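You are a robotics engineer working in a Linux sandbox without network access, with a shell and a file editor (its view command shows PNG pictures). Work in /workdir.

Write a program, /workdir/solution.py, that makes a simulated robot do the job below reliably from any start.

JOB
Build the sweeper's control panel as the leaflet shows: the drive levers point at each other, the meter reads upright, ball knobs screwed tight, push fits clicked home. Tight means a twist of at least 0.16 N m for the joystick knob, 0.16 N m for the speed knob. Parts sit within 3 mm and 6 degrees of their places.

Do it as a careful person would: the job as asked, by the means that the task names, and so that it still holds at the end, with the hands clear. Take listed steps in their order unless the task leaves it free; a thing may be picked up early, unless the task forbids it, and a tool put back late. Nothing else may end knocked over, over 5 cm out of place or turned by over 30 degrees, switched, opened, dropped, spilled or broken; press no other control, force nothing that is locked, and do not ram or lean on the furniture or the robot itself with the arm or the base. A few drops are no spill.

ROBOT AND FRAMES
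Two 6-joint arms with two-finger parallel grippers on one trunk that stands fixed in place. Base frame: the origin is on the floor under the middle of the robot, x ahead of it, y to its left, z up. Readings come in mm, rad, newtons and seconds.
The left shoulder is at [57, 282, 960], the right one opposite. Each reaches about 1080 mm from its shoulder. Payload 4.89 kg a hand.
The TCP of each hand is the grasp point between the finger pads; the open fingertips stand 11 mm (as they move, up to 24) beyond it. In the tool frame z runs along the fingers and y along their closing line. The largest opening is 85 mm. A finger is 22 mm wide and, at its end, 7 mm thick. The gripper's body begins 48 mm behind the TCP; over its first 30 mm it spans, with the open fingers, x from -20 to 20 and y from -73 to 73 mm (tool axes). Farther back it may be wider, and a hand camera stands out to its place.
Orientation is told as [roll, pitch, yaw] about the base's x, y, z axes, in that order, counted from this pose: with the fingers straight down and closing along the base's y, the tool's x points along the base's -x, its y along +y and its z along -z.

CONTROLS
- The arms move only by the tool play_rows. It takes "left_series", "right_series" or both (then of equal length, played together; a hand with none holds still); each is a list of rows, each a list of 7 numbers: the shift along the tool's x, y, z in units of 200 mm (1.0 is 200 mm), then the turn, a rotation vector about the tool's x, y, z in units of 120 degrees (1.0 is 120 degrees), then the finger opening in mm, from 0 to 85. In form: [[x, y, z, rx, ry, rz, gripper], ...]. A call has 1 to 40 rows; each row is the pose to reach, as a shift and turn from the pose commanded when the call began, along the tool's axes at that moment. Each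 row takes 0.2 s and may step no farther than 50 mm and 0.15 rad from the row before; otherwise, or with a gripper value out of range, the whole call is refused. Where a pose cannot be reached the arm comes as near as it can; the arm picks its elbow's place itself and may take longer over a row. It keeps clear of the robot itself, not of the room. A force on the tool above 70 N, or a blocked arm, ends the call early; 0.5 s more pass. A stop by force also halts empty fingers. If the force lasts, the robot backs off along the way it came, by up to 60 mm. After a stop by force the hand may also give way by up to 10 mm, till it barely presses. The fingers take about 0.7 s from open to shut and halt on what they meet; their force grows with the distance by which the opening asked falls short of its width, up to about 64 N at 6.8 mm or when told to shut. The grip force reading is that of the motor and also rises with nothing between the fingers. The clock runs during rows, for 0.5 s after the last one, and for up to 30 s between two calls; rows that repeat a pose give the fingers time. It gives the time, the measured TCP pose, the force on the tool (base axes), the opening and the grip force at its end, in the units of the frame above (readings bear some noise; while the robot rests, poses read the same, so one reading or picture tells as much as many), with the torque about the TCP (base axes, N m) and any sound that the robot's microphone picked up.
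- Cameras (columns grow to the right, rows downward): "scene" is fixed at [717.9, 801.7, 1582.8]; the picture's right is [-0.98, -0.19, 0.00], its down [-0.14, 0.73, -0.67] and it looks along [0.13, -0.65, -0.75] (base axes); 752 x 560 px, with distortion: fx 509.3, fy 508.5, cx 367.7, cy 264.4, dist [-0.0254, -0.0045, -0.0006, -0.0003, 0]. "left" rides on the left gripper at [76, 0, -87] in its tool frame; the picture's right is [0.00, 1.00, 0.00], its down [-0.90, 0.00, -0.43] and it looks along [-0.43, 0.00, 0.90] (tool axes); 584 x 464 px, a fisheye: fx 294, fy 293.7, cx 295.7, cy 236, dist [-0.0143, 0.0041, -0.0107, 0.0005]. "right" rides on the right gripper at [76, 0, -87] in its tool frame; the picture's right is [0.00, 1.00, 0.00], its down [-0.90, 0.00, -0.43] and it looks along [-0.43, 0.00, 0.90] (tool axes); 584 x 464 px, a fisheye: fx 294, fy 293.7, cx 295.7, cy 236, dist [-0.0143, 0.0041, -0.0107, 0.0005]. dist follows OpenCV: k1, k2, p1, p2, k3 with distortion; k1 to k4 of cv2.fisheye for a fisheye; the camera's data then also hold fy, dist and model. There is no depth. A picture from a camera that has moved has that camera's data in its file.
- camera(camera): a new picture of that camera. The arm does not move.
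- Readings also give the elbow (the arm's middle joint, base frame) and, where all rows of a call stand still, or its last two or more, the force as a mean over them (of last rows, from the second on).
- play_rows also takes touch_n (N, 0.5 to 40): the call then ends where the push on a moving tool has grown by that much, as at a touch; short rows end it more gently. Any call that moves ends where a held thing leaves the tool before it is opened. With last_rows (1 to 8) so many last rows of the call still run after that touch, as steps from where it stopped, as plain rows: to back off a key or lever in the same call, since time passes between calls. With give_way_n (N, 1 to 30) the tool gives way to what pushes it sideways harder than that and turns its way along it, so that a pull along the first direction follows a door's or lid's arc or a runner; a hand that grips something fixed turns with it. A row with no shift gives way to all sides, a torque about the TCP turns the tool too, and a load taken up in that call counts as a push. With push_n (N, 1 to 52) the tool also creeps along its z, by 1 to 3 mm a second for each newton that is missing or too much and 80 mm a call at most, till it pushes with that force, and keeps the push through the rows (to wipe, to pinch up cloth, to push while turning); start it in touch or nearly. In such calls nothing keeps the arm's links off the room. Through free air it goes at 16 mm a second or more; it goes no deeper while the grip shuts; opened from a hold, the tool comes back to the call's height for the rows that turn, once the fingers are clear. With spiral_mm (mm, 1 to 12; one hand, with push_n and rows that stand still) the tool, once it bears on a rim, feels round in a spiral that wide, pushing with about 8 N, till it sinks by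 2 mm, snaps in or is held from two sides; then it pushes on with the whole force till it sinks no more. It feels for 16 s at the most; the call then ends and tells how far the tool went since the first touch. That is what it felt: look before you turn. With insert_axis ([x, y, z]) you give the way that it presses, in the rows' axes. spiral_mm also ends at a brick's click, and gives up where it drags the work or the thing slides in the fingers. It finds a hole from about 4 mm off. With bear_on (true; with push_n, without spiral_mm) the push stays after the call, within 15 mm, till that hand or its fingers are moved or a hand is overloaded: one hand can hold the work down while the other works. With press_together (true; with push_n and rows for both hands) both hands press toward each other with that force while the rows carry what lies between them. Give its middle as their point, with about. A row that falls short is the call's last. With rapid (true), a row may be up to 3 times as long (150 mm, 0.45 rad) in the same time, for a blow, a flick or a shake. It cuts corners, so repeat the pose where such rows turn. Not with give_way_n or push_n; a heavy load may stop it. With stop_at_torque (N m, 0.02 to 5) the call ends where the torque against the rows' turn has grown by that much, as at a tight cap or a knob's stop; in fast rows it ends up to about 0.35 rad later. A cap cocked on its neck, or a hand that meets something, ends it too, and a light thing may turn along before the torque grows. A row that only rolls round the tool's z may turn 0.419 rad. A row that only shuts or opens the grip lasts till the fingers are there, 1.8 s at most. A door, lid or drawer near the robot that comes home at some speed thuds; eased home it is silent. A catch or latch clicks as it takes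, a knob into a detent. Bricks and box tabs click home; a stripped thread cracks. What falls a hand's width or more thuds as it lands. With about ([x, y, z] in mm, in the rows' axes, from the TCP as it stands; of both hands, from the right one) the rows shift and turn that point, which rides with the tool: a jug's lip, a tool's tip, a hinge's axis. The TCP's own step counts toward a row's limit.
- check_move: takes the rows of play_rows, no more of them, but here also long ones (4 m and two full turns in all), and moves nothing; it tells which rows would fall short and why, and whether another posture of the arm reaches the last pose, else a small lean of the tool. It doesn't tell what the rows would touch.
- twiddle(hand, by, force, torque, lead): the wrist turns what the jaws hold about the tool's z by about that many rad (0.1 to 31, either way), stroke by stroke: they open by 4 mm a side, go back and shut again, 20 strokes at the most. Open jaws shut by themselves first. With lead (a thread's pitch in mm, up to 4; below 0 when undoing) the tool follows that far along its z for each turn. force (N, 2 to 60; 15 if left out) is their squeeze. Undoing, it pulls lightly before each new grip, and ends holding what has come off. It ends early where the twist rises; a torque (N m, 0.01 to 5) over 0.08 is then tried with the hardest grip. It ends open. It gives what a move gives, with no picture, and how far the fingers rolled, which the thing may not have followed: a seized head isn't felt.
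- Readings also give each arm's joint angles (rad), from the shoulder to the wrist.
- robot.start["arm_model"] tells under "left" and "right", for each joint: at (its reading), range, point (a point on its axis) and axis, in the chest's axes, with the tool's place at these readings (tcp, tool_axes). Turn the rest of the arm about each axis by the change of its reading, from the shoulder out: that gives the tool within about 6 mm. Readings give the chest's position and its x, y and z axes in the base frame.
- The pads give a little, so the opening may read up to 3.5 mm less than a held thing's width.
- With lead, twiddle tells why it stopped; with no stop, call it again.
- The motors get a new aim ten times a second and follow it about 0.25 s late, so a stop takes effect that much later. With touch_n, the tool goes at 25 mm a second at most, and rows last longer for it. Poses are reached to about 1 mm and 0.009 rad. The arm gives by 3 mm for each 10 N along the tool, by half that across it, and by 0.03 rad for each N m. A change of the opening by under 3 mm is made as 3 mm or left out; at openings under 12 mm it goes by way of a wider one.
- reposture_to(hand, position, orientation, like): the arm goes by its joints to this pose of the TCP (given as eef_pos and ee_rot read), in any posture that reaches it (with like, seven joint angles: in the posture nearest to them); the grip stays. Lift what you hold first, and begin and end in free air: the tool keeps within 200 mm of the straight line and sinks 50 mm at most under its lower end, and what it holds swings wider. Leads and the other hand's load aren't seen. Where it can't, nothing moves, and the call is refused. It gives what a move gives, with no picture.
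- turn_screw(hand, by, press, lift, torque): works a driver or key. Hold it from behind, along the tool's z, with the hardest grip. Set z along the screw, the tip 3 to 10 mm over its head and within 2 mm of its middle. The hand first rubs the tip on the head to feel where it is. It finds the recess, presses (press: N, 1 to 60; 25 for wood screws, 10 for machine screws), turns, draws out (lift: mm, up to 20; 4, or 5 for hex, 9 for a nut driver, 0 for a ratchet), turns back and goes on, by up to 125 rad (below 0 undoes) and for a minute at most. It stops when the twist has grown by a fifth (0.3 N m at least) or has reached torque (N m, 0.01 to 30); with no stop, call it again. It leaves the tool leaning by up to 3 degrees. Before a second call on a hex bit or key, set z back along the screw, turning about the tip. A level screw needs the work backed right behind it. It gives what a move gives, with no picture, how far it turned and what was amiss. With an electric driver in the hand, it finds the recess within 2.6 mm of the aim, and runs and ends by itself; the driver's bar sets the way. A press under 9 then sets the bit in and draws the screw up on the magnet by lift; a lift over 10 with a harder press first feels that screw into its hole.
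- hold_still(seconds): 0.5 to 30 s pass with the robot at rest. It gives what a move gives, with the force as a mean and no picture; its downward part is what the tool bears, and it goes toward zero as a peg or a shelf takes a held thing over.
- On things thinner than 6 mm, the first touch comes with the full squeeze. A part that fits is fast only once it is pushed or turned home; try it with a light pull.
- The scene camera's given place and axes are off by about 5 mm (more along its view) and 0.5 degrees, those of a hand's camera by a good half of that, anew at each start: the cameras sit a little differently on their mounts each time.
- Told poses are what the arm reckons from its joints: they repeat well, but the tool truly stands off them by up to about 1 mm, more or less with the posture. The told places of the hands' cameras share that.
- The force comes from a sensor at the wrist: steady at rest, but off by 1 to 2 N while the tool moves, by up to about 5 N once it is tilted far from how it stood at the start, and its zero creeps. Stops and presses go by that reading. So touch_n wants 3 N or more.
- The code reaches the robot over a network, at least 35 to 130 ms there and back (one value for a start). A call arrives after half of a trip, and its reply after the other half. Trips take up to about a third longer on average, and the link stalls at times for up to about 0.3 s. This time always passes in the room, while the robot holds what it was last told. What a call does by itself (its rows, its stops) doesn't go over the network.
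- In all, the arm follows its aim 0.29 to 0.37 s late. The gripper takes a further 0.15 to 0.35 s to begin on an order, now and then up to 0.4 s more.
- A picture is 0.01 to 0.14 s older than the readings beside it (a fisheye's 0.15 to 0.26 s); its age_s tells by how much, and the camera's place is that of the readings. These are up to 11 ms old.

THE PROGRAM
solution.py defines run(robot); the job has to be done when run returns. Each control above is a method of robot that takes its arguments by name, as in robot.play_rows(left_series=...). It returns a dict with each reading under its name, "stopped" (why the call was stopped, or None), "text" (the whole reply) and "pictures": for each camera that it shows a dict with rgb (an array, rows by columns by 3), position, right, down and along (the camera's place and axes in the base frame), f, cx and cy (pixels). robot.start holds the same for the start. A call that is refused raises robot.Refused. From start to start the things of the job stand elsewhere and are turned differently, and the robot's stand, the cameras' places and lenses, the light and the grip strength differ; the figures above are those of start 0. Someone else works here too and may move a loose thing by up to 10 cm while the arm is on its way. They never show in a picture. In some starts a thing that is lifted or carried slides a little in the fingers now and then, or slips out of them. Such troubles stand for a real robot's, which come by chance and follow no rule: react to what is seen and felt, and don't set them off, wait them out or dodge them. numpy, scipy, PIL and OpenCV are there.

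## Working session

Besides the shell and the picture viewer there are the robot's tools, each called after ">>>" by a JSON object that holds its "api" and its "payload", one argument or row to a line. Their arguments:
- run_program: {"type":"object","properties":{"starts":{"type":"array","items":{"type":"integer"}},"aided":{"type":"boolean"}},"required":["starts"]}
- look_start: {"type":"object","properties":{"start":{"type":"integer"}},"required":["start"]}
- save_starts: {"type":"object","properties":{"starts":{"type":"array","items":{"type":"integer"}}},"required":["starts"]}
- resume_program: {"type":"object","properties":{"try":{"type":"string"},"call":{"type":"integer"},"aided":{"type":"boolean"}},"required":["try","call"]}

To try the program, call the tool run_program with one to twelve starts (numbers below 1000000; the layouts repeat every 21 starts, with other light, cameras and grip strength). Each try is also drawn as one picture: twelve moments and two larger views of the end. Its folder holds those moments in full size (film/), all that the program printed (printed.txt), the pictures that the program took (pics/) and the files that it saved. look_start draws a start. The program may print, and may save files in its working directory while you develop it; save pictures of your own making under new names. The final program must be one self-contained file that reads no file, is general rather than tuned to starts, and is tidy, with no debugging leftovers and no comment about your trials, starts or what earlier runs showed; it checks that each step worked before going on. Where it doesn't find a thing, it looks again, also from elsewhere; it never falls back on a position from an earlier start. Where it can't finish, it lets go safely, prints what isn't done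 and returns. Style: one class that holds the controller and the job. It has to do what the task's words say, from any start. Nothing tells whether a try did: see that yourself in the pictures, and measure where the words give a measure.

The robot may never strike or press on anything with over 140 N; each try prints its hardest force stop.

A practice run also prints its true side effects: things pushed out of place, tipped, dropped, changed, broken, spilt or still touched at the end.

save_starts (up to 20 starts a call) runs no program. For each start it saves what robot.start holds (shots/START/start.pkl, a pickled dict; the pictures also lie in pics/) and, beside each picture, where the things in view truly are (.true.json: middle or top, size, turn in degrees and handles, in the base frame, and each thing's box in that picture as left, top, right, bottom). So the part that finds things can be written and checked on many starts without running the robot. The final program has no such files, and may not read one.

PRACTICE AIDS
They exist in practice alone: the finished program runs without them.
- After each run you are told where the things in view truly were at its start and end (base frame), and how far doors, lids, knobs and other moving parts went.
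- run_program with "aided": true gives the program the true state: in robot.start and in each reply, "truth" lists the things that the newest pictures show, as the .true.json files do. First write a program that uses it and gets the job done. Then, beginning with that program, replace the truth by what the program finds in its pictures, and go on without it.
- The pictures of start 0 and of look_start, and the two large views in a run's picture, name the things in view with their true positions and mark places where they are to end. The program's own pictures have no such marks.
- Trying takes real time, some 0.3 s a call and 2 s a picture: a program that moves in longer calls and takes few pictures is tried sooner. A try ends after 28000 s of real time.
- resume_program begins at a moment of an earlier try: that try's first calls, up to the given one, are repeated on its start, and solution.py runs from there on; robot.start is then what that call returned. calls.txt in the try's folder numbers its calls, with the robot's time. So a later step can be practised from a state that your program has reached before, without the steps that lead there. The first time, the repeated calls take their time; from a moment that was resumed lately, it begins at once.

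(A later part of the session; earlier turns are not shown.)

```bash
cd /workdir/dev/src; cat 40_pictures* 45_finding* 47_searching*
```

```text
# ---------------------------------------------------------------- pictures

def in_pixels(view, points):
    """Projects points of the base frame through the fisheye lens."""
    c = (np.asarray(points, float) - view.pose[:3, 3]) @ view.pose[:3, :3]
    radial = np.hypot(c[..., 0], c[..., 1]) + 1e-9
    angle = np.minimum(np.arctan2(radial, c[..., 2]), 1.35)
    a2, k = angle * angle, view.dist
    scale = angle * (1 + a2 * (k[0] + a2 * (k[1] + a2 * (k[2] + a2 * k[3])))) / radial
    return c[..., :2] * scale[..., None] * view.focal + view.centre


def sample(image, pixels):
    """The image's values at these pixels, in their arrangement."""
    flat = np.asarray(pixels, np.float32).reshape(-1, 2)
    grid = np.resize(flat, (len(flat) // 512 + 1, 512, 2))
    values = cv2.remap(image, grid, None, cv2.INTER_LINEAR).reshape(-1, *image.shape[2:])
    return values[:len(flat)].reshape(*np.shape(pixels)[:-1], *image.shape[2:])


def draw_hull(mask, view, points, value=1):
    """Marks where a convex body lies in a picture."""
    corners = points[cv2.convexHull(in_pixels(view, points).astype(np.float32), returnPoints=False).ravel()]
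    between = corners[:, None] + (np.roll(corners, -1, 0) - corners)[:, None] * np.linspace(0, 0.8, 5)[:, None]
    cv2.fillPoly(mask, [np.round(in_pixels(view, between).reshape(-1, 2) * 8).astype(np.int32)], value, shift=3)


def hidden_by(view, things, counts=lambda piece, T: True):
    """The picture's blind places: its rim, the gripper and what counts of these (shape, pose) pairs."""
    mask = np.zeros(view.blind.shape, np.uint8)
    for body, T in things:
        for piece in body.solids:
            points = carry(T, piece.points)
            if unit(points.mean(0) - view.pose[:3, 3]) @ view.pose[:3, 2] > 0.3 and counts(piece, T):
                draw_hull(mask, view, points)
    return np.maximum(view.blind, cv2.dilate(mask, np.ones((5, 5), np.uint8)))


def shown(blind, pixels):
    return sample(1.0 - blind.astype(np.float32), pixels) > 0.99


def tints(rgb):
    """Log brightness, red over green and green over blue of white-balanced colours."""
    total = rgb.sum(-1)
    return np.stack([np.log(total / 3 + 0.03), (rgb[..., 0] - rgb[..., 1]) / (total + 0.2),
                     (rgb[..., 1] - rgb[..., 2]) / (total + 0.2)], -1)


def make_view(picture, tool, opening, mount, white):
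    """A picture with its camera's corrected pose, its blind places and its balanced colours."""
    told = frame(picture["position"], np.column_stack([picture["right"], picture["down"], picture["along"]]))
    view = Record(told=told, pose=told @ mount_error(mount), tool=tool, dist=picture["dist"], raw=picture["rgb"],
                  focal=np.array([picture["f"], picture["fy"]]), centre=np.array([picture["cx"], picture["cy"]]))
    rows, columns = np.indices(view.raw.shape[:2])
    blind = (np.hypot(columns - view.centre[0], rows - view.centre[1]) > 0.985 * view.focal[0]).astype(np.uint8)
    blind[:3], blind[-3:], blind[:, :3], blind[:, -3:] = 1, 1, 1, 1
    for hull in gripper_hulls(opening):
        draw_hull(blind, view, carry(tool, hull))
    view.blind = cv2.dilate(blind, np.ones((7, 7), np.uint8))
    balance(view, white)
    return view


def mount_error(mount):
    return frame(mount[:3], turn(mount[3:] / 200))


def balance(view, white):
    view.rgb = (view.raw / white).astype(np.float32)
    view.tint = tints(cv2.GaussianBlur(view.rgb, (0, 0), 0.9))
    view.likeness = {}


def unlikeness(tint, colour):
    """How far tints lie outside a colour's range, in units of its slack."""
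    low, high, slack = COLOURS[colour]
    return np.linalg.norm((tint - np.clip(tint, low, high)) / slack, axis=-1)


def likeness(view, colour):
    if colour not in view.likeness:
        view.likeness[colour] = (1 / (1 + unlikeness(view.tint, colour) ** 2)).astype(np.float32)
    return view.likeness[colour]


def in_sight(view, body, T, blind, points):
    """Which points of a shape no other thing hides."""
    keep = shown(blind, in_pixels(view, carry(T, points))) & (points[:, 2] > body.floor)
    for box, X in body.boxes:
        eye = carry(inverse(X), view.pose[:3, 3])
        rays = carry(inverse(X) @ T, points) - eye
        keep &= first_hit(box, eye, unit(rays))[1] > np.linalg.norm(rays, axis=1) - 1
    return keep


def outline(view, body, T, blind, spacing=3.0):
    """Points on the edges of a shape that the camera sees between two colours, in the shape's frame."""
    eye = carry(inverse(T), view.pose[:3, 3])
    facing = body.planes[:, :3] @ eye + body.planes[:, 3] > 0
    edges = np.flatnonzero(facing[body.sides[:, 0]] != facing[body.sides[:, 1]])
    start, run = body.ends[edges, 0], body.ends[edges, 1] - body.ends[edges, 0]
    pixel = np.linalg.norm(start + run / 2 - eye, axis=1) / view.focal[0]
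    sight = unit(start + run / 2 - eye)
    length = np.cumsum(np.linalg.norm(np.cross(run, sight), axis=1) / pixel)
    marks = np.arange(spacing / 2, length[-1] if len(edges) else 0, spacing)
    index = np.searchsorted(length, marks)
    before = np.r_[0, length][index]
    points = start[index] + run[index] * ((marks - before) / (length[index] - before))[:, None]
    keep = in_sight(view, body, T, blind, points) if len(points) else []
    points, index = points[keep], index[keep]
    sides = body.sides[edges[index]]
    out = unit(np.cross(run[index], points - eye))
    out *= np.sign((out * (body.planes[sides[:, 0], :3] + body.planes[sides[:, 1], :3])).sum(1))[:, None]
    nudge, depth = out * pixel[index, None], np.linalg.norm(points - eye, axis=1)
    colour = body.colours[body.owner[edges[index]]]
    inner, inner_depth = first_hit(body, eye, unit(points - 0.8 * nudge - eye))
    outer, outer_depth = first_hit(body, eye, unit(points + 1.5 * nudge - eye))
    keep = ((body.colours[inner] == colour) & (body.colours[outer] != colour) & (outer_depth > depth - 3)
            & ~np.isin(colour, UNSEEN))
    return Record(points=points[keep], along=unit(run[index][keep]), out=out[keep], colour=colour[keep])


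def edge_normals(view, edge, T):
    at = in_pixels(view, carry(T, edge.points))
    along = unit(in_pixels(view, carry(T, edge.points + 0.3 * edge.along)) - at)
    normal = along[:, ::-1] * [1, -1]
    normal *= np.sign((normal * (in_pixels(view, carry(T, edge.points + 0.3 * edge.out)) - at)).sum(1))[:, None]
    return at, along, normal


def find_edges(view, edge, T, reach):
    """Looks across each outline point for the edge where its colour ends; gives pixels, normals and which were found."""
    at, along, normal = edge_normals(view, edge, T)
    steps = np.arange(-reach - 2.5, reach + 2.6, 0.5)
    across = at[:, None] + steps[:, None] * normal[:, None]
    profile = sum(sample(view.rgb, across + k * along[:, None]) for k in (-1.2, 0, 1.2)) / 3
    smooth = gaussian_filter1d(profile, 1.5, axis=1)
    strength = np.linalg.norm(gaussian_filter1d(profile, 1.5, axis=1, order=1), axis=2)
    tint, away = tints(smooth), np.zeros(strength.shape)
    for colour in set(edge.colour):
        away[edge.colour == colour] = unlikeness(tint[edge.colour == colour], colour)
    inside, outside = away[:, :-8], away[:, 8:]
    before, here, after = strength[:, 3:-5], strength[:, 4:-4], strength[:, 5:-3]
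    steps = steps[4:-4]
    merit = (np.minimum(here / smooth.mean(2)[:, 4:-4].clip(0.15), 0.25) * np.clip(outside - inside + 0.15, 0, 1)
             / (1 + 0.25 * inside ** 2) / (1 + (steps / (reach + 1)) ** 2) * (here >= before) * (here > after))
    pick = np.arange(len(at)), merit.argmax(1)
    curve = np.minimum(before[pick] - 2 * here[pick] + after[pick], -1e-9)
    offset = steps[pick[1]] + np.clip(0.25 * (before[pick] - after[pick]) / curve, -0.5, 0.5)
    return at + offset[:, None] * normal, normal, merit[pick] > 0.006


def nudged(T, change, pivot):
    """A pose after a shift (mm) and a turn (degrees) about a pivot, both along the base's axes."""
    R = turn(np.radians(change[3:]))
    return frame(pivot + change[:3] + R @ (T[:3, 3] - pivot), R @ T[:3, :3])


def fit_edges(views, body, place, count, reaches, blinds, spacing):
    """Finds the values for which a shape's outline lies on the pictures' edges.

    place(values) gives the shape's pose and sets the views' poses; each value's standard deviation is 1. The
    result tells the pose, how many outline points are in view and what share of them lie on an edge.
    """
    values = np.zeros(count)
    result = Record(pose=place(values), values=values, seen=0, support=0.0, spread=np.eye(count))
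    for reach in reaches:
        edges = [outline(view, body, result.pose, blind, spacing) for view, blind in zip(views, blinds)]
        found = [(view, edge.points, *find_edges(view, edge, result.pose, reach))
                 for view, edge in zip(views, edges) if len(edge.points)]
        if not found:
            break

        def misfit(trial):
            T = place(trial)
            return np.concatenate([((in_pixels(view, carry(T, points[ok])) - target[ok]) * normal[ok]).sum(1)
                                   for view, points, target, normal, ok in found])

        error = misfit(values)
        slope = np.column_stack([(misfit(values + d) - error) * 100 for d in np.eye(count) / 100])
        for width in (reach, reach / 2, reach / 3, 0.7):
            weight = 0.4 / (1 + (error / width) ** 2) ** 2
            spread = np.linalg.inv(slope.T @ (slope * weight[:, None]) + np.eye(count))
            values = values - spread @ (slope.T @ (weight * error) + values)
            error = misfit(values)
        seen = sum(len(edge.points) for edge in edges)
        result = Record(pose=place(values), values=values, seen=seen, spread=spread,
                        support=np.exp(-0.5 * (error / 0.9) ** 2).sum() / seen)
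    return result


def fit_pose(views, body, T, freedom, reaches=(6, 3, 2), blinds=None, pivot=None, spacing=3.0):
    """Moves a shape from T onto its edges; the columns of freedom are the likely changes (see nudged)."""
    pivot = carry(T, body.middle) if pivot is None else pivot
    return fit_edges(views, body, lambda values: nudged(T, freedom @ values, pivot), freedom.shape[1], reaches,
                     blinds or [view.blind for view in views], spacing)


def fit_mount(views, T):
    """Finds the panel's pose, and with it how the camera truly sits on the hand."""
    def place(values):
        for view in views:
            view.pose = view.told @ mount_error(2 * values[3:])
        return nudged(T, freedoms(10, 10, yaw=3) @ values[:3], T[:3, 3])

    blinds = [hidden_by(view, [(PANEL_STEMS, T)]) for view in views]
    fit = fit_edges(views, PANEL_TOP, place, 9, (10, 6, 3, 2), blinds, 5.0)
    return fit, 2 * fit.values[3:]


def freedoms(x=0, y=0, z=0, tip=0, yaw=0):
    spread = np.diag([x, y, z, tip, tip, yaw]).astype(float)
    return spread[:, spread.any(0)]




def flat_grid(z, low, high, step):
    """Points of a level plane between two corners; rows run along y."""
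    x, y = np.meshgrid(np.arange(low[0], high[0], step), np.arange(low[1], high[1], step), indexing="ij")
    return np.stack([x, y, np.full(x.shape, z)], -1)


def spot_panel(view):
    """The panel's rough pose, from the pattern of its dark holes."""
    step = 2.5
    grid = flat_grid(PANEL_Z, (450, -500), (1200, 500), step)
    pixels = in_pixels(view, grid)
    seen, light = shown(view.blind, pixels).astype(np.float32), sample(view.tint[..., 0], pixels)
    wide, narrow = (cv2.GaussianBlur(light * seen, (0, 0), size / step)
                    / (cv2.GaussianBlur(seen, (0, 0), size / step) + 1e-3) for size in (18, 5))
    spots, best = np.clip(wide - narrow, -0.3, 0.3) * seen, (-np.inf, None)
    for yaw in np.radians(np.arange(-135, -45, 1.0)):
        holes = carry(upright(0, 0, 0, yaw), [(x, y, 0) for x, y, _ in HOLES])[:, :2] / step
        score = sum(np.roll(spots, -np.round(hole).astype(int), (0, 1)) for hole in holes)
        if score.max() > best[0]:
            best = score.max(), upright(*grid.reshape(-1, 3)[score.argmax()], yaw)
    return best[1]


def panel_colour(view, T):
    """The colour that the grey panel has in a picture."""
    pixels = in_pixels(view, carry(T, flat_grid(0, (-270, -110), (270, 110), 8).reshape(-1, 3)))
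    return np.median(sample(view.raw, pixels)[shown(view.blind, pixels)], axis=0)


def templates(body, yaw, step):
    """For each colour of a shape as seen from above a kernel that rewards it inside and blames it round about."""
    reach = step * np.ceil(np.hypot(*np.abs(body.points[:, :2]).max(0)) / step + 5)
    grid = flat_grid(0, (-reach, -reach), (reach + 1, reach + 1), step)
    local, eye = carry(upright(0, 0, 0, -yaw), grid), UP * 1e4
    near = ((local[..., :2] >= body.low[:2]) & (local[..., :2] <= body.high[:2])).all(-1)
    hit = np.full(near.shape, -1)
    hit[near] = first_hit(body, eye, unit(local[near] - eye))[0]
    kernels = {}
    for colour in set(body.colours[hit[hit >= 0]]) - set(UNSEEN):
        inside = (body.colours[hit] == colour).astype(np.uint8)
        if inside.sum() * step ** 2 > 60:
            around = cv2.dilate(inside, np.ones((9, 9), np.uint8)) - cv2.dilate(inside, np.ones((3, 3), np.uint8))
            kernels[colour] = (inside / inside.sum() - 0.7 * around / around.sum()).astype(np.float32)
    return kernels


def candidates(views, body, foot, level, yaws, low, high, count):
    """The likeliest poses of an upright shape between two corners; level is the height of its outline."""
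    step = 2.0
    grid = flat_grid(foot + level, low, high, step)
    pixels = [in_pixels(view, grid) for view in views]
    seen = [shown(view.blind, where) for view, where in zip(views, pixels)]
    maps = {colour: sum(sample(likeness(view, colour), where) * ok for view, where, ok in zip(views, pixels, seen))
            / (sum(seen) + 0.05).astype(np.float32) for colour in set(body.colours[:-1]) - set(UNSEEN)}
    scores = np.array([np.mean([cv2.filter2D(maps[colour], -1, kernel, borderType=cv2.BORDER_CONSTANT)
                                for colour, kernel in templates(body, yaw, step).items()], axis=0) for yaw in yaws])
    best, found = scores.max(0), []
    while len(found) < count and best.max() > 0.12:
        i, j = np.unravel_index(best.argmax(), best.shape)
        found.append(upright(*grid[i, j, :2], foot, yaws[scores[:, i, j].argmax()]))
        local = carry(inverse(found[-1]), grid)[..., :2]
        best[(np.abs(local) < np.minimum((body.high - body.low)[:2] / 2 + 6, 30)).all(-1)] = 0
    return found


def agreement(views, body, T, blinds=None):
    """How well a shape's colours match those of the pictures, from 0 to 1."""
    totals = {}
    for view, blind in zip(views, blinds or [view.blind for view in views]):
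        eye = carry(inverse(T), view.pose[:3, 3])
        rays = unit(body.samples - eye)
        hit, depth = first_hit(body, eye, rays)
        pixels = in_pixels(view, carry(T, body.samples))
        ok = in_sight(view, body, T, blind, body.samples)
        for colour in set(body.colours[hit[ok & (hit >= 0)]]) - set(UNSEEN):
            totals.setdefault(colour, []).extend(sample(likeness(view, colour), pixels[ok & (body.colours[hit] == colour)]))
    means = [np.mean(values) for values in totals.values() if len(values) > 5]
    return float(np.mean(means)) if means else 0.0


def top_of(view, T, height, radius):
    """Points of a disc on a part's top, in its frame, and the pixels that show them."""
    points = flat_grid(height, (-radius, -radius), (radius, radius), 0.4).reshape(-1, 3)
    points = points[np.linalg.norm(points[:, :2], axis=1) < radius]
    pixels = in_pixels(view, carry(T, points))
    seen = shown(view.blind, pixels)
    return points[seen, :2], pixels[seen]


def turned_to_slot(view, T):
    """The key switch's pose with x along its dark slot."""
    points, pixels = top_of(view, T, 31, 8)
    if len(points) < 1000:
        return T
    light = sample(view.rgb, pixels).mean(1)
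    dark = np.clip(0.7 * np.median(light) - light, 1e-9, None)
    (a, b), (_, c) = np.cov(points.T, aweights=dark)
    return T @ upright(0, 0, 0, np.arctan2(2 * b, a - c) / 2)


def turned_to_mark(view, T):
    """The meter's pose with y toward its red mark."""
    points, pixels = top_of(view, T, 33.3, 27)
    red = points[sample(view.tint[..., 1], pixels) > 0.13] if len(points) else []
    if len(red) < 20:
        return T
    x, y = np.median(red, axis=0)
    return T @ upright(0, 0, 0, np.arctan2(-x, y))




def standing_out(view, blind, boxes):
    """For each pixel how much it differs from the face of the box, or the bench, on which it lies; from 0 to 1."""
    faces, odd = np.zeros(blind.shape, np.uint8), np.zeros(blind.shape, np.float32)
    for number, (body, T) in enumerate(boxes):
        for side, corners in enumerate((body.points, body.points[body.points[:, 2] == body.high[2]])):
            draw_hull(faces, view, carry(T, corners), 1 + 2 * number + side)
    for face in np.unique(faces):
        inside = cv2.erode((faces == face).astype(np.uint8), np.ones((5, 5), np.uint8)) > blind
        if inside.sum() > 100:
            off = view.tint - np.median(view.tint[inside], axis=0)
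            for slack in (0.6, 0.3):
                weight = (inside * np.exp(-((off / (slack, 0.03, 0.03)) ** 2).sum(-1))).astype(np.float32)[..., None]
                off = view.tint - cv2.blur(view.tint * weight, (71, 71)) / (cv2.blur(weight, (71, 71))[..., None] + 1e-6)
            odd[inside] = 1 - np.exp(-((off[inside] / (0.22, 0.02, 0.02)) ** 2).sum(-1))
    return odd


def evidence(view, blind, colours, boxes):
    """For each colour a map of how much each pixel speaks for it or against it; then the same under the boxes' tops."""
    odd, lid = standing_out(view, blind, boxes) if set(colours) & set(FAINT) else 1, np.zeros_like(blind)
    for body, T in boxes:
        draw_hull(lid, view, carry(T, body.points[body.points[:, 2] == body.high[2]]))
    maps = [(likeness(view, colour) * (odd if colour in FAINT else 1) - 0.35) * (1 - blind) for colour in colours]
    maps = [cv2.GaussianBlur(one.astype(np.float32), (0, 0), 1.5) for one in maps]
    return maps + [one * (1 - lid) for one in maps]


def relief(boxes, holes=()):
    """A function that tells the height of the bench and of the boxes on it under points."""
    heights = np.full((2000, 1600), BENCH_Z, np.float32)
    for body, T in boxes:
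        corners = carry(T, body.points)
        cv2.fillConvexPoly(heights, cv2.convexHull(np.int32(corners[:, :2] + (0, 1000))), corners[:, 2].max())
    for x, y, radius in holes:
        cv2.circle(heights, (round(x), round(y) + 1000), round(radius + 2), BENCH_Z, -1)
    return lambda points: sample(heights, np.round(points[..., :2]) + (0, 1000))


def rater(views, blinds, body, boxes, ground):
    """Functions that rate points, and poses of a shape, by the colours that the pictures show there."""
    skin, (height, width) = patches(body), blinds[0].shape
    colours, layer = np.unique(skin.colours, return_inverse=True)
    maps = [evidence(view, blind, colours, boxes) for view, blind in zip(views, blinds)]
    stacks = [np.vstack(some) for some in maps]

    def rate_points(points):
        return sum(sample(np.max(some[:len(colours)], axis=0), in_pixels(view, points)) for view, some in zip(views, maps))

    def rate_poses(R, p, every=1):
        points, total = skin.points[::every] @ R.transpose(0, 2, 1) + p[:, None], 0
        first_row = (layer[::every] + len(colours) * (points[..., 2] < PANEL_Z - 9)) * height
        for view, stack in zip(views, stacks):
            facing = unit(((view.pose[:3, 3] - p)[:, None] @ R)[:, 0] - body.middle) @ skin.normals[::every].T
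            pixels = in_pixels(view, points).clip(0, (width - 1, height - 1))
            pixels[..., 1] += first_row
            total = total + (sample(stack, pixels) * facing.clip(0)).mean(1)
        over = points[..., 2] - ground(points)
        return total - (over.min(1) - 3).clip(0) / (5 * body.size) - (-over - 2).clip(0, 10).mean(1) / 12

    return rate_points, rate_poses


def search(body, rate_points, rate_poses, ground, low, high):
    """The likeliest poses of a shape that lies in any way between two corners, as a list for each likely spot.

    Random poses are bettered by random changes, each on its own, and the worst are given up as this goes on.
    """
    chance, extent = np.random.default_rng(0), body.high - body.low
    leeway = np.minimum(30 / np.sqrt(extent @ extent - extent ** 2), 0.45)

    def anywhere(number):
        return body.samples[chance.integers(len(body.samples), size=number), :, None]

    def best(score, count):
        """The best poses, but not too many from one spot."""
        order = np.argsort(-score)[:1500]
        middles = R[order] @ body.middle + p[order]
        near = np.tril(np.linalg.norm(middles[:, None] - middles, axis=2) < min(0.7 * body.size, 50))
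        crowd = (0.5 * near.sum(1) + (near & (R[order, :, 2] @ R[order, :, 2].T > 0.85)).sum(1)) * 0.4 / count
        return order[np.argsort(crowd - score[order])[:count]]

    level, rises = flat_grid(0, low, high, 4.0).reshape(-1, 3), np.arange(4, min(body.size, 110), 6)
    grid = np.vstack([level + UP * (ground(level)[:, None] + rise) for rise in rises])
    weight = np.exp(rate_points(grid) / 0.25 - rises.repeat(len(level)) / 40)
    R = Rotation.from_quat(chance.normal(size=(10000, 4))).as_matrix()
    p = grid[chance.choice(len(grid), len(R), p=weight / weight.sum())] - (R @ anywhere(len(R)))[..., 0]
    keep = best(rate_poses(R, p, 3), 200)
    for stride, left in zip(np.geomspace(1, 0.15, 36), np.geomspace(200, 14, 36).astype(int)):
        tries = 6 * (600 // len(keep))
        R, p, number = R[keep].repeat(tries, 0), p[keep].repeat(tries, 0), len(keep) * tries
        reach = stride * chance.lognormal(0, 0.8, (number, 1)) * (np.arange(number) % tries > 0)[:, None]
        spin = chance.normal(size=(number, 3)) * (chance.random((number, 3)) < 0.5) * reach * leeway
        spin[1::6] = np.eye(3)[chance.integers(3, size=number // 6)] * chance.uniform(-np.pi, np.pi, (number // 6, 1))
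        shift = chance.normal(size=(number, 3)) * (chance.random((number, 3)) < 0.4) * reach * 7
        turned, pivot = R @ turn(spin), anywhere(number)
        R, p = turned, p + (R @ (pivot + shift[..., None]) - turned @ pivot)[..., 0]
        middles = (R @ body.middle + p)[:, :2]
        outside = np.abs(middles - middles.clip(low, high)).sum(1)
        score = (rate_poses(R, p, 1 + (stride > 0.4)) - outside / 100).reshape(-1, tries)
        winners = score.argmax(1) + tries * np.arange(len(score))
        R, p = R[winners], p[winners]
        keep = best(score.max(1), left)
    spots = []
    for T in map(frame, p[keep], R[keep]):
        for poses in spots:
            if np.linalg.norm(carry(T, body.middle) - carry(poses[0], body.middle)) < min(0.7 * body.size, 50):
                poses += [T] * (len(poses) < 4 and all(unlike(body, T, other) for other in poses))
                break
        else:
            spots.append([T])
    return spots[:3]


def unlike(body, A, B):
    """Whether two poses of a shape differ in more than a turn that leaves it as it looks."""
    return (distance_to(body, carry(inverse(A) @ B, body.skin)).max() > 3.5
            or (A[:3, 2] @ B[:3, 2] < 0.5 and len(set(body.colours)) > 2))


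def resting_near(point, lie, rate_poses, ground):
    """The likeliest pose of a shape that rests in this way near a point."""
    poses = np.array([upright(*(point[:2] + shift), ground(point[None])[0], yaw) @ lie
                      for shift in product(range(-6, 7, 3), repeat=2) for yaw in np.radians(np.arange(0, 360, 10))])
    return poses[rate_poses(poses[:, :3, :3], poses[:, :3, 3]).argmax()]


def turned_to_hole(views, kind, middle):
    """A ball knob's pose by the dark spot of its hole; where none shows, the knob rests on it."""
    height, radius = kind.level, kind.body.high[0]
    poses = [lying(down, kind.level * UP) for down in unit(np.random.default_rng(0).normal(size=(1500, 3)))]
    poses = [shifted(T, middle - carry(T, height * UP)) for T in poses]
    contrast, weight = np.zeros(len(poses)), np.full(len(poses), 0.3)
    for view in views:
        pixels = [in_pixels(view, [carry(T, ring(r, np.zeros(3), sides=10)) for T in poses]) for r in (1.5, radius / 2.6)]
        bore, rim = (sample(view.tint[..., 0], some) for some in pixels)
        facing = -np.array([T[:3, 2] for T in poses]) @ unit(view.pose[:3, 3] - middle)
        share = (facing - 0.25).clip(0) * shown(view.blind, pixels[1]).all(1)
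        contrast, weight = contrast + share * (np.percentile(rim, 25, axis=1) - bore.mean(1)), weight + share
    found = poses[(contrast / weight).argmax()]
    return (found if (contrast / weight).max() > 0.15 else upright(*(middle - height * UP))), (contrast / weight).max()
```

```bash
cd /workdir/dev/src; cat 50_motion* 55_planning*
```

```text
class Trouble(Exception):
    """A step did not go as planned."""


class PanelBuilder:
    """The controller and the job."""

    def __init__(self, robot):
        self.robot = robot
        self.state = dict(robot.start)
        self.sounds = ""
        self.arms = {hand: self.read_arm(hand) for hand in HANDS}
        self.opening = {hand: 85.0 for hand in HANDS}
        self.mount = {hand: np.zeros(6) for hand in HANDS}
        self.white = {hand: np.full(3, 128.0) for hand in HANDS}
        self.panel = {hand: None for hand in HANDS}
        self.parts = []
        self.fixtures = {}
        self.held = {hand: None for hand in HANDS}

    # ------------------------------------------------------------ arm model

    def read_arm(self, hand):
        model = self.state["arm_model"][hand]
        chest = frame(self.state["chest position"], np.array(self.state["chest axes"]).T)
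        point, tcp = carry(chest, model["point"]), carry(chest, model["tcp"])
        axis = np.array(model["axis"]) @ chest[:3, :3].T
        along = chest[:3, :3] @ np.array(model["tool_axes"][2])
        hand_length = (tcp - point[5]) @ along
        wrist = tcp - hand_length * along
        links = [np.linalg.norm(np.cross(b - a, axis[1])) for a, b in ((point[1], point[3]), (point[3], point[4]))]
        return Record(base=point[0], offset=(wrist - point[0]) @ axis[1], span=sum(links), hand=hand_length,
                      knuckle=np.linalg.norm(wrist - point[5]), twist=model["range"][6][1])

    def posture(self, hand, p, along):
        """Where the wrist lies for a TCP and a direction of the fingers, and how much reach is left."""
        arm = self.arms[hand]
        wrist = p - arm.hand * along
        d = wrist - arm.base
        bearing = np.arctan2(d[1], d[0]) - np.arcsin(np.clip(arm.offset / np.hypot(d[0], d[1]), -1, 1))
        ahead = np.array([np.cos(bearing), np.sin(bearing), 0.0])
        across = np.array([-ahead[1], ahead[0], 0.0])
        out = unit(np.cross(along, across))
        knuckle = wrist - arm.knuckle * out
        spare = arm.span - np.hypot((knuckle - arm.base) @ ahead, knuckle[2] - arm.base[2])
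        return Record(wrist=wrist, knuckle=knuckle, ahead=ahead, across=across, out=out,
                      side=np.cross(out, along), spare=spare)

    def twist_and_spare(self, hand, T):
        """The last joint's angle at a pose, and the reach that is left there."""
        at = self.posture(hand, T[:3, 3], T[:3, 2])
        return np.arctan2(-T[:3, 0] @ at.side, -T[:3, 0] @ at.out), at.spare

    def reaches(self, hand, T, spare=3.0):
        twist, left = self.twist_and_spare(hand, T)
        return left >= spare and abs(twist) < self.arms[hand].twist - 0.06

    def pose_of(self, hand, p, along, twist):
        """The tool pose with this last joint's angle, drawn in as far as the arm's reach asks for."""
        along = unit(along)
        at = self.posture(hand, p, along)
        for _ in range(3):
            if at.spare < 1.9:
                p = p + (at.spare - 2) * at.ahead
                at = self.posture(hand, p, along)
        x = -np.cos(twist) * at.out - np.sin(twist) * at.side
        return frame(p, np.column_stack([x, np.cross(along, x), along]))

    def within_reach(self, hand, T):
        return self.pose_of(hand, T[:3, 3], T[:3, 2], self.twist_and_spare(hand, T)[0])

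    # ------------------------------------------------------------ motion

    def tool(self, hand):
        R = Rotation.from_euler("xyz", self.state[hand + "_ee_rot"]).as_matrix() @ FINGERS_DOWN
        return frame(self.state[hand + "_eef_pos"], R)

    def width(self, hand):
        return self.state[hand + "_gripper_width"]

    def force(self, hand):
        return np.array(self.state[hand + "_ft_force"])

    def call(self, control, **arguments):
        reply = getattr(self.robot, control)(**arguments)
        self.state.update(reply)
        self.sounds += " ".join(line for line in reply["text"].splitlines() if line.startswith("heard")) + " "
        return reply

    def play(self, hand, poses, opening=None, **options):
        """Plays one row for each pose; returns why the call was stopped, or None."""
        if opening is not None:
            self.opening[hand] = float(np.clip(opening, 0, 85))
        back = inverse(self.tool(hand))
        steps = [back @ T for T in poses]
        rows = [[*map(float, S[:3, 3] / 200), *map(float, rotvec_of(S) / np.radians(120)), self.opening[hand]]
                for S in steps]
        stopped = self.call("play_rows", **{hand + "_series": rows}, **options)["stopped"]
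        part = self.held[hand]
        if part is not None and not self.gripping(hand):
            part.pose, part.state, self.held[hand] = self.pose_now(part), "lost", None
            raise Trouble("it slipped out of the fingers")
        return stopped

    def gripping(self, hand):
        return self.state[hand + "_grip_force"] > 4 and self.width(hand) > 3

    @staticmethod
    def line(A, B, step=40.0):
        """Poses from A (left out) to B, a row apart."""
        distance, angle = gap(A, B)
        count = max(1, int(np.ceil(max(distance / step, angle / 7.5))))
        spin = rotvec_of(inverse(A) @ B)
        return [frame(A[:3, 3] + (B[:3, 3] - A[:3, 3]) * s, A[:3, :3] @ turn(spin * s))
                for s in np.arange(1, count + 1) / count]

    def sweep(self, hand, A, B, step=40.0):
        """Like line, but the last joint turns within its range."""
        twists = [self.twist_and_spare(hand, T)[0] for T in (A, B)]
        count = len(self.line(A, B, step))
        while True:
            path = [self.pose_of(hand, A[:3, 3] * (1 - s) + B[:3, 3] * s, A[:3, 2] * (1 - s) + B[:3, 2] * s,
                                 twists[0] * (1 - s) + twists[1] * s)
                    for s in np.linspace(0, 1, count + 1)]
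            worst = max(gap(a, b)[1] for a, b in zip(path, path[1:]))
            if worst <= 7.5:
                return path
            count = int(np.ceil(count * worst / 7.4))

    def follow(self, hand, path, opening=None, rest=1):
        """Moves through free air along the poses, and makes sure that the last one is reached."""
        rows, last = [], self.tool(hand)
        for T in path:
            rows += self.line(last, T, 45.0 if self.held[hand] is None else 25.0)
            last = T
        while rows:
            here, count = self.tool(hand), 1
            while count < min(len(rows), 36) and gap(here, rows[count])[1] < 165:
                count += 1
            chunk, rows = rows[:count], rows[count:]
            stopped = self.play(hand, self.line(here, chunk[0], 48.0) + chunk[1:] + chunk[-1:] * (0 if rows else rest),
                                opening)
            distance, angle = gap(self.tool(hand), chunk[-1])
            if stopped or distance > 15 or angle > 5:
                raise Trouble(f"the {hand} arm did not get through: {stopped or 'it fell short'}")

    def settle(self, hand, T, within=0.7):
        """Takes out what is left of a move's error."""
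        for _ in range(2):
            distance, angle = gap(self.tool(hand), T)
            if distance < within and angle < 0.35:
                return
            self.follow(hand, [T])

    def grip(self, hand, opening, rows=3):
        return self.play(hand, [self.tool(hand)] * rows, opening)

    def slide(self, hand, T, touch=8.0):
        """Moves straight to a pose and stops at a touch; tells whether it got there."""
        path = self.line(self.tool(hand), T, 5.0)
        for first in range(0, len(path), 38):
            chunk = path[first:first + 38]
            if self.play(hand, chunk + chunk[-1:], touch_n=touch):
                return False
        return True

    def push(self, hand, most, travel):
        """Presses down on what the hand touches, harder and harder, and eases off again.

        It ends at a click, at the force most, or where the hand has sunk by travel. Tells whether a click was heard.
        """
        start, zero, asked = self.tool(hand), self.force(hand)[2], 0.0
        give = (UP + start[2, 2] * start[:3, 2]) / 2
        while ("snap" not in self.sounds and self.force(hand)[2] - zero < most and asked < most + travel
               and start[2, 3] - self.tool(hand)[2, 3] < travel):
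            more = 3.5 if asked else 9.0
            asked += more
            if self.play(hand, [shifted(self.tool(hand), -more * give)] * 4):
                return "snap" in self.sounds
        if asked:
            self.play(hand, [shifted(start, asked * give + 2 * (self.tool(hand) - start)[:3, 3])] * 3)
        return "snap" in self.sounds

    # ------------------------------------------------------------ planning

    def boxes(self, hand):
        """The panel, the racks and the key's block, as (shape, pose) pairs."""
        return [(PANEL_BOX, self.panel[hand]), *self.fixtures.values()]

    def obstacles(self, hand, but=None):
        """Everything that is known to stand on the bench."""
        panel = self.panel[hand]
        return [*([] if panel is None else [(PANEL_BOX, panel), (PANEL_STEMS, panel)]), *self.fixtures.values(),
                *((part.kind.body, part.pose) for part in self.parts if part is not but and part.state in ("ready", "fitted"))]

    def hand_spheres(self, hand, T, opening):
        """Spheres that fill the gripper and the wrist."""
        at = self.posture(hand, T[:3, 3], T[:3, 2])
        return np.vstack([placed(T, np.vstack(gripper_spheres(round(opening)))),
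                          chain(at.wrist + 45 * T[:3, 2], at.wrist, 48), chain(at.wrist, at.knuckle, 52),
                          chain(at.knuckle, at.knuckle - self.arms[hand].offset * at.across, 52)])

    def room_at(self, hand, T, opening, things):
        """The room round the hand at a pose, and round what it holds."""
        spheres, part = self.hand_spheres(hand, T, opening), self.held[hand]
        if part is not None:
            spheres = np.vstack([spheres, as_spheres(carry(T @ part.in_hand, part.kind.body.skin), 1.0)])
        return clearance(spheres, things)

    def route(self, hand, A, B, opening):
        """The lowest free way between two poses."""
        things = self.obstacles(hand)
        ends = [self.room_at(hand, T, opening, things) for T in (A, B)]
        best = -np.inf, None
        for rise in (-np.inf, 0, 20, 40, 60, 90, 120, 160, 200):
            height = max(A[2, 3], B[2, 3]) + rise
            corners = [A, *(self.within_reach(hand, shifted(T, UP * max(height - T[2, 3], 0))) for T in (A, B)), B]
            legs = [(P, Q) for P, Q in zip(corners, corners[1:]) if max(gap(P, Q)) > 0.5]
            margin = 0.0
            for T in (T for P, Q in legs for T in self.sweep(hand, P, Q, 12.0)):
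                wanted = min(18, *(room - 1 + 0.25 * gap(T, end)[0] * (room > 0) for room, end in zip(ends, (A, B))))
                margin = min(margin, self.room_at(hand, T, opening, things) - wanted)
                if margin < best[0]:
                    break
            if margin > best[0]:
                best = margin, [T for P, Q in legs for T in self.sweep(hand, P, Q)[1:]]
            if margin >= 0:
                break
        if best[0] < -8:
            raise Trouble(f"there is no free way for the {hand} hand")
        return best[1] + [B]

    def travel(self, hand, T, opening=None):
        """Moves to a pose by a free way."""
        widest = max(self.width(hand), self.opening[hand] if opening is None else opening)
        self.follow(hand, self.route(hand, self.tool(hand), T, widest), opening)

    @staticmethod
    def standoff(kind, hold):
        """How far from a hold the hand must draw back for the fingertips to be clear of the part."""
        skin = carry(inverse(hold.pose), kind.body.skin)
        beside = (np.abs(skin[:, 0]) < 22) & (np.abs(skin[:, 1]) < hold.width / 2 + 20)
        return fingertip(hold.width) - skin[beside, 2].min() + 14

    def room_to_grip(self, hand, part, hold, pose, slack):
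        """The least room round the fingers on their way to a part at a pose, when they are open by slack."""
        T, things = pose @ hold.pose, self.obstacles(hand, part)
        opening, distance = min(hold.width + slack, 85), self.standoff(part.kind, hold)
        corners = carry(T, list(product((-11, 11), (-hold.width / 2, hold.width / 2), (fingertip(hold.width),))))
        if clearance(as_spheres(corners), self.boxes(hand)) < 0.7:
            return 0.0
        room = clearance(self.hand_spheres(hand, T, hold.width), things)
        for share in (0, 0.35, 0.7, 1):
            if room > 0:
                room = min(room, clearance(self.hand_spheres(hand, backed(T, share * distance), opening), things))
        return room

    @staticmethod
    def suits(kind, hold):
        """Whether only the pads touch the part in this hold, and the open fingers get to it."""
        itself = [(kind.body, frame(UP * 1000))]
        T, opening = shifted(hold.pose, UP * 1000), round(min(hold.width + PICK_SLACK, 85))
        body, pads = gripper_spheres(round(hold.width))
        wide = np.vstack(gripper_spheres(opening))
        return (clearance(placed(T, body), itself) > 1 and clearance(placed(T, pads), itself) > -1.5
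                and all(clearance(placed(backed(T, d), wide), itself) > 3 for d in (0, 12, 24, 36, 48)))

    def pinches(self, part):
        """Ways to pinch a part however it lies, with the fingertips clear of the ground."""
        kind, found, ground = part.kind, {}, relief(self.boxes(HANDS[0]))
        rolls = (0, -25, 25, -50, 50) if kind.large else (0,)
        for (point, width, axis, along), yaw, roll in product(kind.pinches, range(0, 360, 15), rolls):
            middle, axis, level = carry(part.pose, point), part.pose[:3, :3] @ axis, tool_at(UP, yaw, 0, roll)[:3, 1]
            closing = axis * (axis @ level) if along else level - axis * (axis @ level)
            if np.linalg.norm(closing) < 0.8:
                continue
            y = unit(closing)
            key = point, width, (np.round(y * 8) + 0.0).tobytes()
            if key in found:
                continue
            found[key], down = [], unit(y * y[2] - UP)
            for pitch, share in product(np.radians(np.arange(-60, 61, 10)), (1, 0.6)):
                z = turn(pitch * y) @ down
                R, tip, wide = np.column_stack([np.cross(y, z), y, z]), fingertip(width), (width + PICK_SLACK) / 2 + 7.5
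                corners = np.array(list(product((-11, 11), (-wide, -width / 2, width / 2, wide), (0,)))) @ R.T + middle
                free = (corners[:, 2] - ground(corners)).min() + 11 * abs(R[2, 0]) - 1.5
                aside = min(11, share * free / (2 * abs(R[2, 0]) + 1e-6))
                beyond = min(share * (16 if kind.large else 10), (share * free - aside * abs(R[2, 0])) / -R[2, 2])
                if beyond > 1.3 and aside > 2.5:
                    T = frame(middle + R @ (np.sign(R[2, 0]) * (11 - aside), 0, beyond - tip), R)
                    cost = 25 * (1 + R[2, 2]) + 250 / (beyond * aside + 5) + np.hypot(*np.subtract(point, kind.body.middle)[:2]) / 8
                    found[key].append(Record(pose=inverse(part.pose) @ T, width=width, point=point, cost=cost))
        return [hold for some in found.values() for hold in some]

    def way_out(self, part):
        """How far a part must be lifted to come free."""
        things, body = self.obstacles(HANDS[0], part), part.kind.body
        points = carry(part.pose, np.vstack([body.skin, body.samples]))
        for rise in range(10, 120, 5):
            if clearance(as_spheres(points + UP * rise), things) > 7:
                return rise
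        return 45

    def goals(self, hand, step):
        """The places in which a step's part is as the leaflet shows it."""
        return [place(T, step.depth, step.free, step.rest, True)
                for T in spun(self.panel[hand] @ step.place, step.kind.fold or 24)]

    def free_spots(self, part):
        """A few spots of the bench with room for a part, and for a hand round it."""
        spots, chosen = np.array(FREE_SPOTS), []
        room = np.min([distance_to(body, carry(inverse(T), spots + 15 * UP))
                       for body, T in self.obstacles(HANDS[0], part)], axis=0)
        away = np.linalg.norm(spots - self.middle_of(part), axis=1)
        for spot in spots[np.argsort(away / 30 - np.minimum(room, 70 + part.kind.body.size / 2))]:
            if len(chosen) < 3 and all(np.linalg.norm(spot - other) > 130 for other in chosen):
                chosen.append(spot)
        return chosen

    def vacant(self, part, places):
        """Those of the places in which a part meets nothing."""
        others = [(other.kind.body, other.pose) for other in self.parts if other is not part and other.state != "lost"]
        things = self.obstacles(HANDS[0], part)
        return [spot for spot in places if clearance(as_spheres(carry(spot.pose, part.kind.body.skin) + 12 * UP),
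                                                     others if spot.depth else things) > 9]

    def slots(self, part):
        """The places in which a part stands in the rack or the block that it came in."""
        return self.vacant(part, [place(T, part.kind.hidden) for other in self.parts if other.kind is part.kind
                                  for T in spun(other.slot, 4 if part.kind.name == "lever" else 2)])

    def stands(self, part):
        """Places in which a part stands upright on the bench."""
        return self.vacant(part, [place(T) for spot in self.free_spots(part) for T in spun(frame(spot), 12)])

    def lays(self, part, hold, spots):
        """Places in which a hold can leave a part on its side, best with its top toward the robot."""
        body, (_, closing, along) = part.kind.body, hold.pose[:3, :3].T
        down = np.array([0.0, 1.0, 0.0]) if part.kind.large or abs(closing[2]) > 0.9 else unit(np.cross(closing, UP))
        down *= np.sign(down @ along + 1e-9)
        lie = lying(down, body.middle, ((body.points - body.middle) @ down).max())
        poses = [T @ lie for spot in spots for T in spun(frame(spot), 12)]
        return self.vacant(part, [place(T, cost=12 * (1 + T[0, 2]) * (not part.kind.large)) for T in poses])

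    def nests(self, part, hold):
        """Places in which a hold can leave a ball knob more upright than it is: it stays so in a hole of the panel."""
        kind, (_, closing, along), found = part.kind, hold.pose[:3, :3].T, []
        side = unit(np.cross(closing, UP))
        for angle in np.radians([30, 60, 90, 120]):
            down = np.cos(angle) * np.cross(closing, side) + np.sin(angle) * side * np.sign(side @ along)
            lie = lying(down, kind.level * UP)
            for x, y, radius in HOLES[3:7] if tilt_of(lie) < tilt_of(part.pose) - 25 else ():
                nest = carry(self.panel[HANDS[0]], (x, y, np.sqrt(kind.body.high[0] ** 2 - radius ** 2)))
                found += [place(T @ lie, 8, cost=tilt_of(lie) / 2 + 8 * (T @ lie)[0, 2]) for T in spun(frame(nest), 8)]
        return found

    def twist_if_reached(self, hand, T, rise):
        """The last joint's angle (degrees) at a pose, or None unless the hand gets there and this far above it."""
        if T[2, 2] < 0.2 and all(self.reaches(hand, shifted(T, UP * z)) for z in (0, rise)):
            return np.degrees(self.twist_and_spare(hand, T)[0])
        return None

    def choose_place(self, hand, part, hold, places, twist, most=np.inf):
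        """The cost and the best of the places for a part that comes in this hold, with this twist of the wrist."""
        options, best = [], (most, None)
        for spot in places:
            here = self.twist_if_reached(hand, spot.pose @ hold.pose, spot.depth + 12)
            if here is not None:
                flipped = spot.final and part.kind.fold == 2 and spot.pose[:3, 0] @ part.pose[:3, 0] < 0
                options.append((spot.cost + (abs(here) + abs(twist - here)) / 30 + 10 * flipped, spot))
        for cost, spot in sorted(options, key=lambda option: option[0]):
            if cost >= best[0]:
                break
            room = 2 * self.room_to_grip(hand, part, hold, shifted(spot.pose, UP * spot.free), DROP_SLACK)
            cost += 4 * max(7 - room, 0)
            if room > 2 and cost < best[0]:
                best = cost, spot
        return best

    def choose_hold(self, part, grips, places):
        """The hand, the hold and the place that suit a part best; places(hand, hold) lists the latter."""
        options, best, rise = [], (np.inf, None), self.way_out(part)
        for (rank, hand), hold in product(enumerate(self.hands_for(self.middle_of(part))), grips):
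            T = part.pose @ hold.pose
            twist = self.twist_if_reached(hand, T, rise - 5)
            if twist is not None:
                shunned = sum(distance < 8 and angle < 14 for distance, angle in (gap(T, other) for other in part.shunned))
                options.append((hold.cost + abs(twist) / 30 + 15 * rank + 40 * shunned, hand, hold, twist))
        for cost, hand, hold, twist in sorted(options, key=lambda option: option[0]):
            if cost >= best[0]:
                break
            room = self.room_to_grip(hand, part, hold, part.pose, PICK_SLACK)
            cost += 4 * max(7 - room, 0)
            if room > 2 and cost < best[0] and self.suits(part.kind, hold):
                more, spot = self.choose_place(hand, part, hold, places(hand, hold), twist, best[0] - cost)
                if spot is not None:
                    best = cost + more, Record(hand=hand, hold=hold, place=spot, cost=cost + more)
        return best[1]

    def plan_for(self, part, step):
        """How to bring a part to its place, or else into a better pose for that."""
        kind, goals = part.kind, {hand: self.goals(hand, step) for hand in HANDS}
        if kind.large or tilt_of(part.pose) < 12:
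            plan = self.choose_hold(part, kind.holds, lambda hand, hold: goals[hand])
            if plan is not None:
                return plan
        topples, spots = kind.name in ("key", "lever"), self.free_spots(part)
        grips, stands = self.pinches(part), self.slots(part) if topples else self.stands(part)
        ways = [lambda hand, hold: goals[hand]] * topples + [
            lambda hand, hold: stands,
            lambda hand, hold: self.nests(part, hold) if kind.ball else self.lays(part, hold, spots)]
        for places in ways:
            plan = self.choose_hold(part, grips, places)
            if plan is not None:
                return plan
        raise Trouble("no hold suits it as it lies")
```

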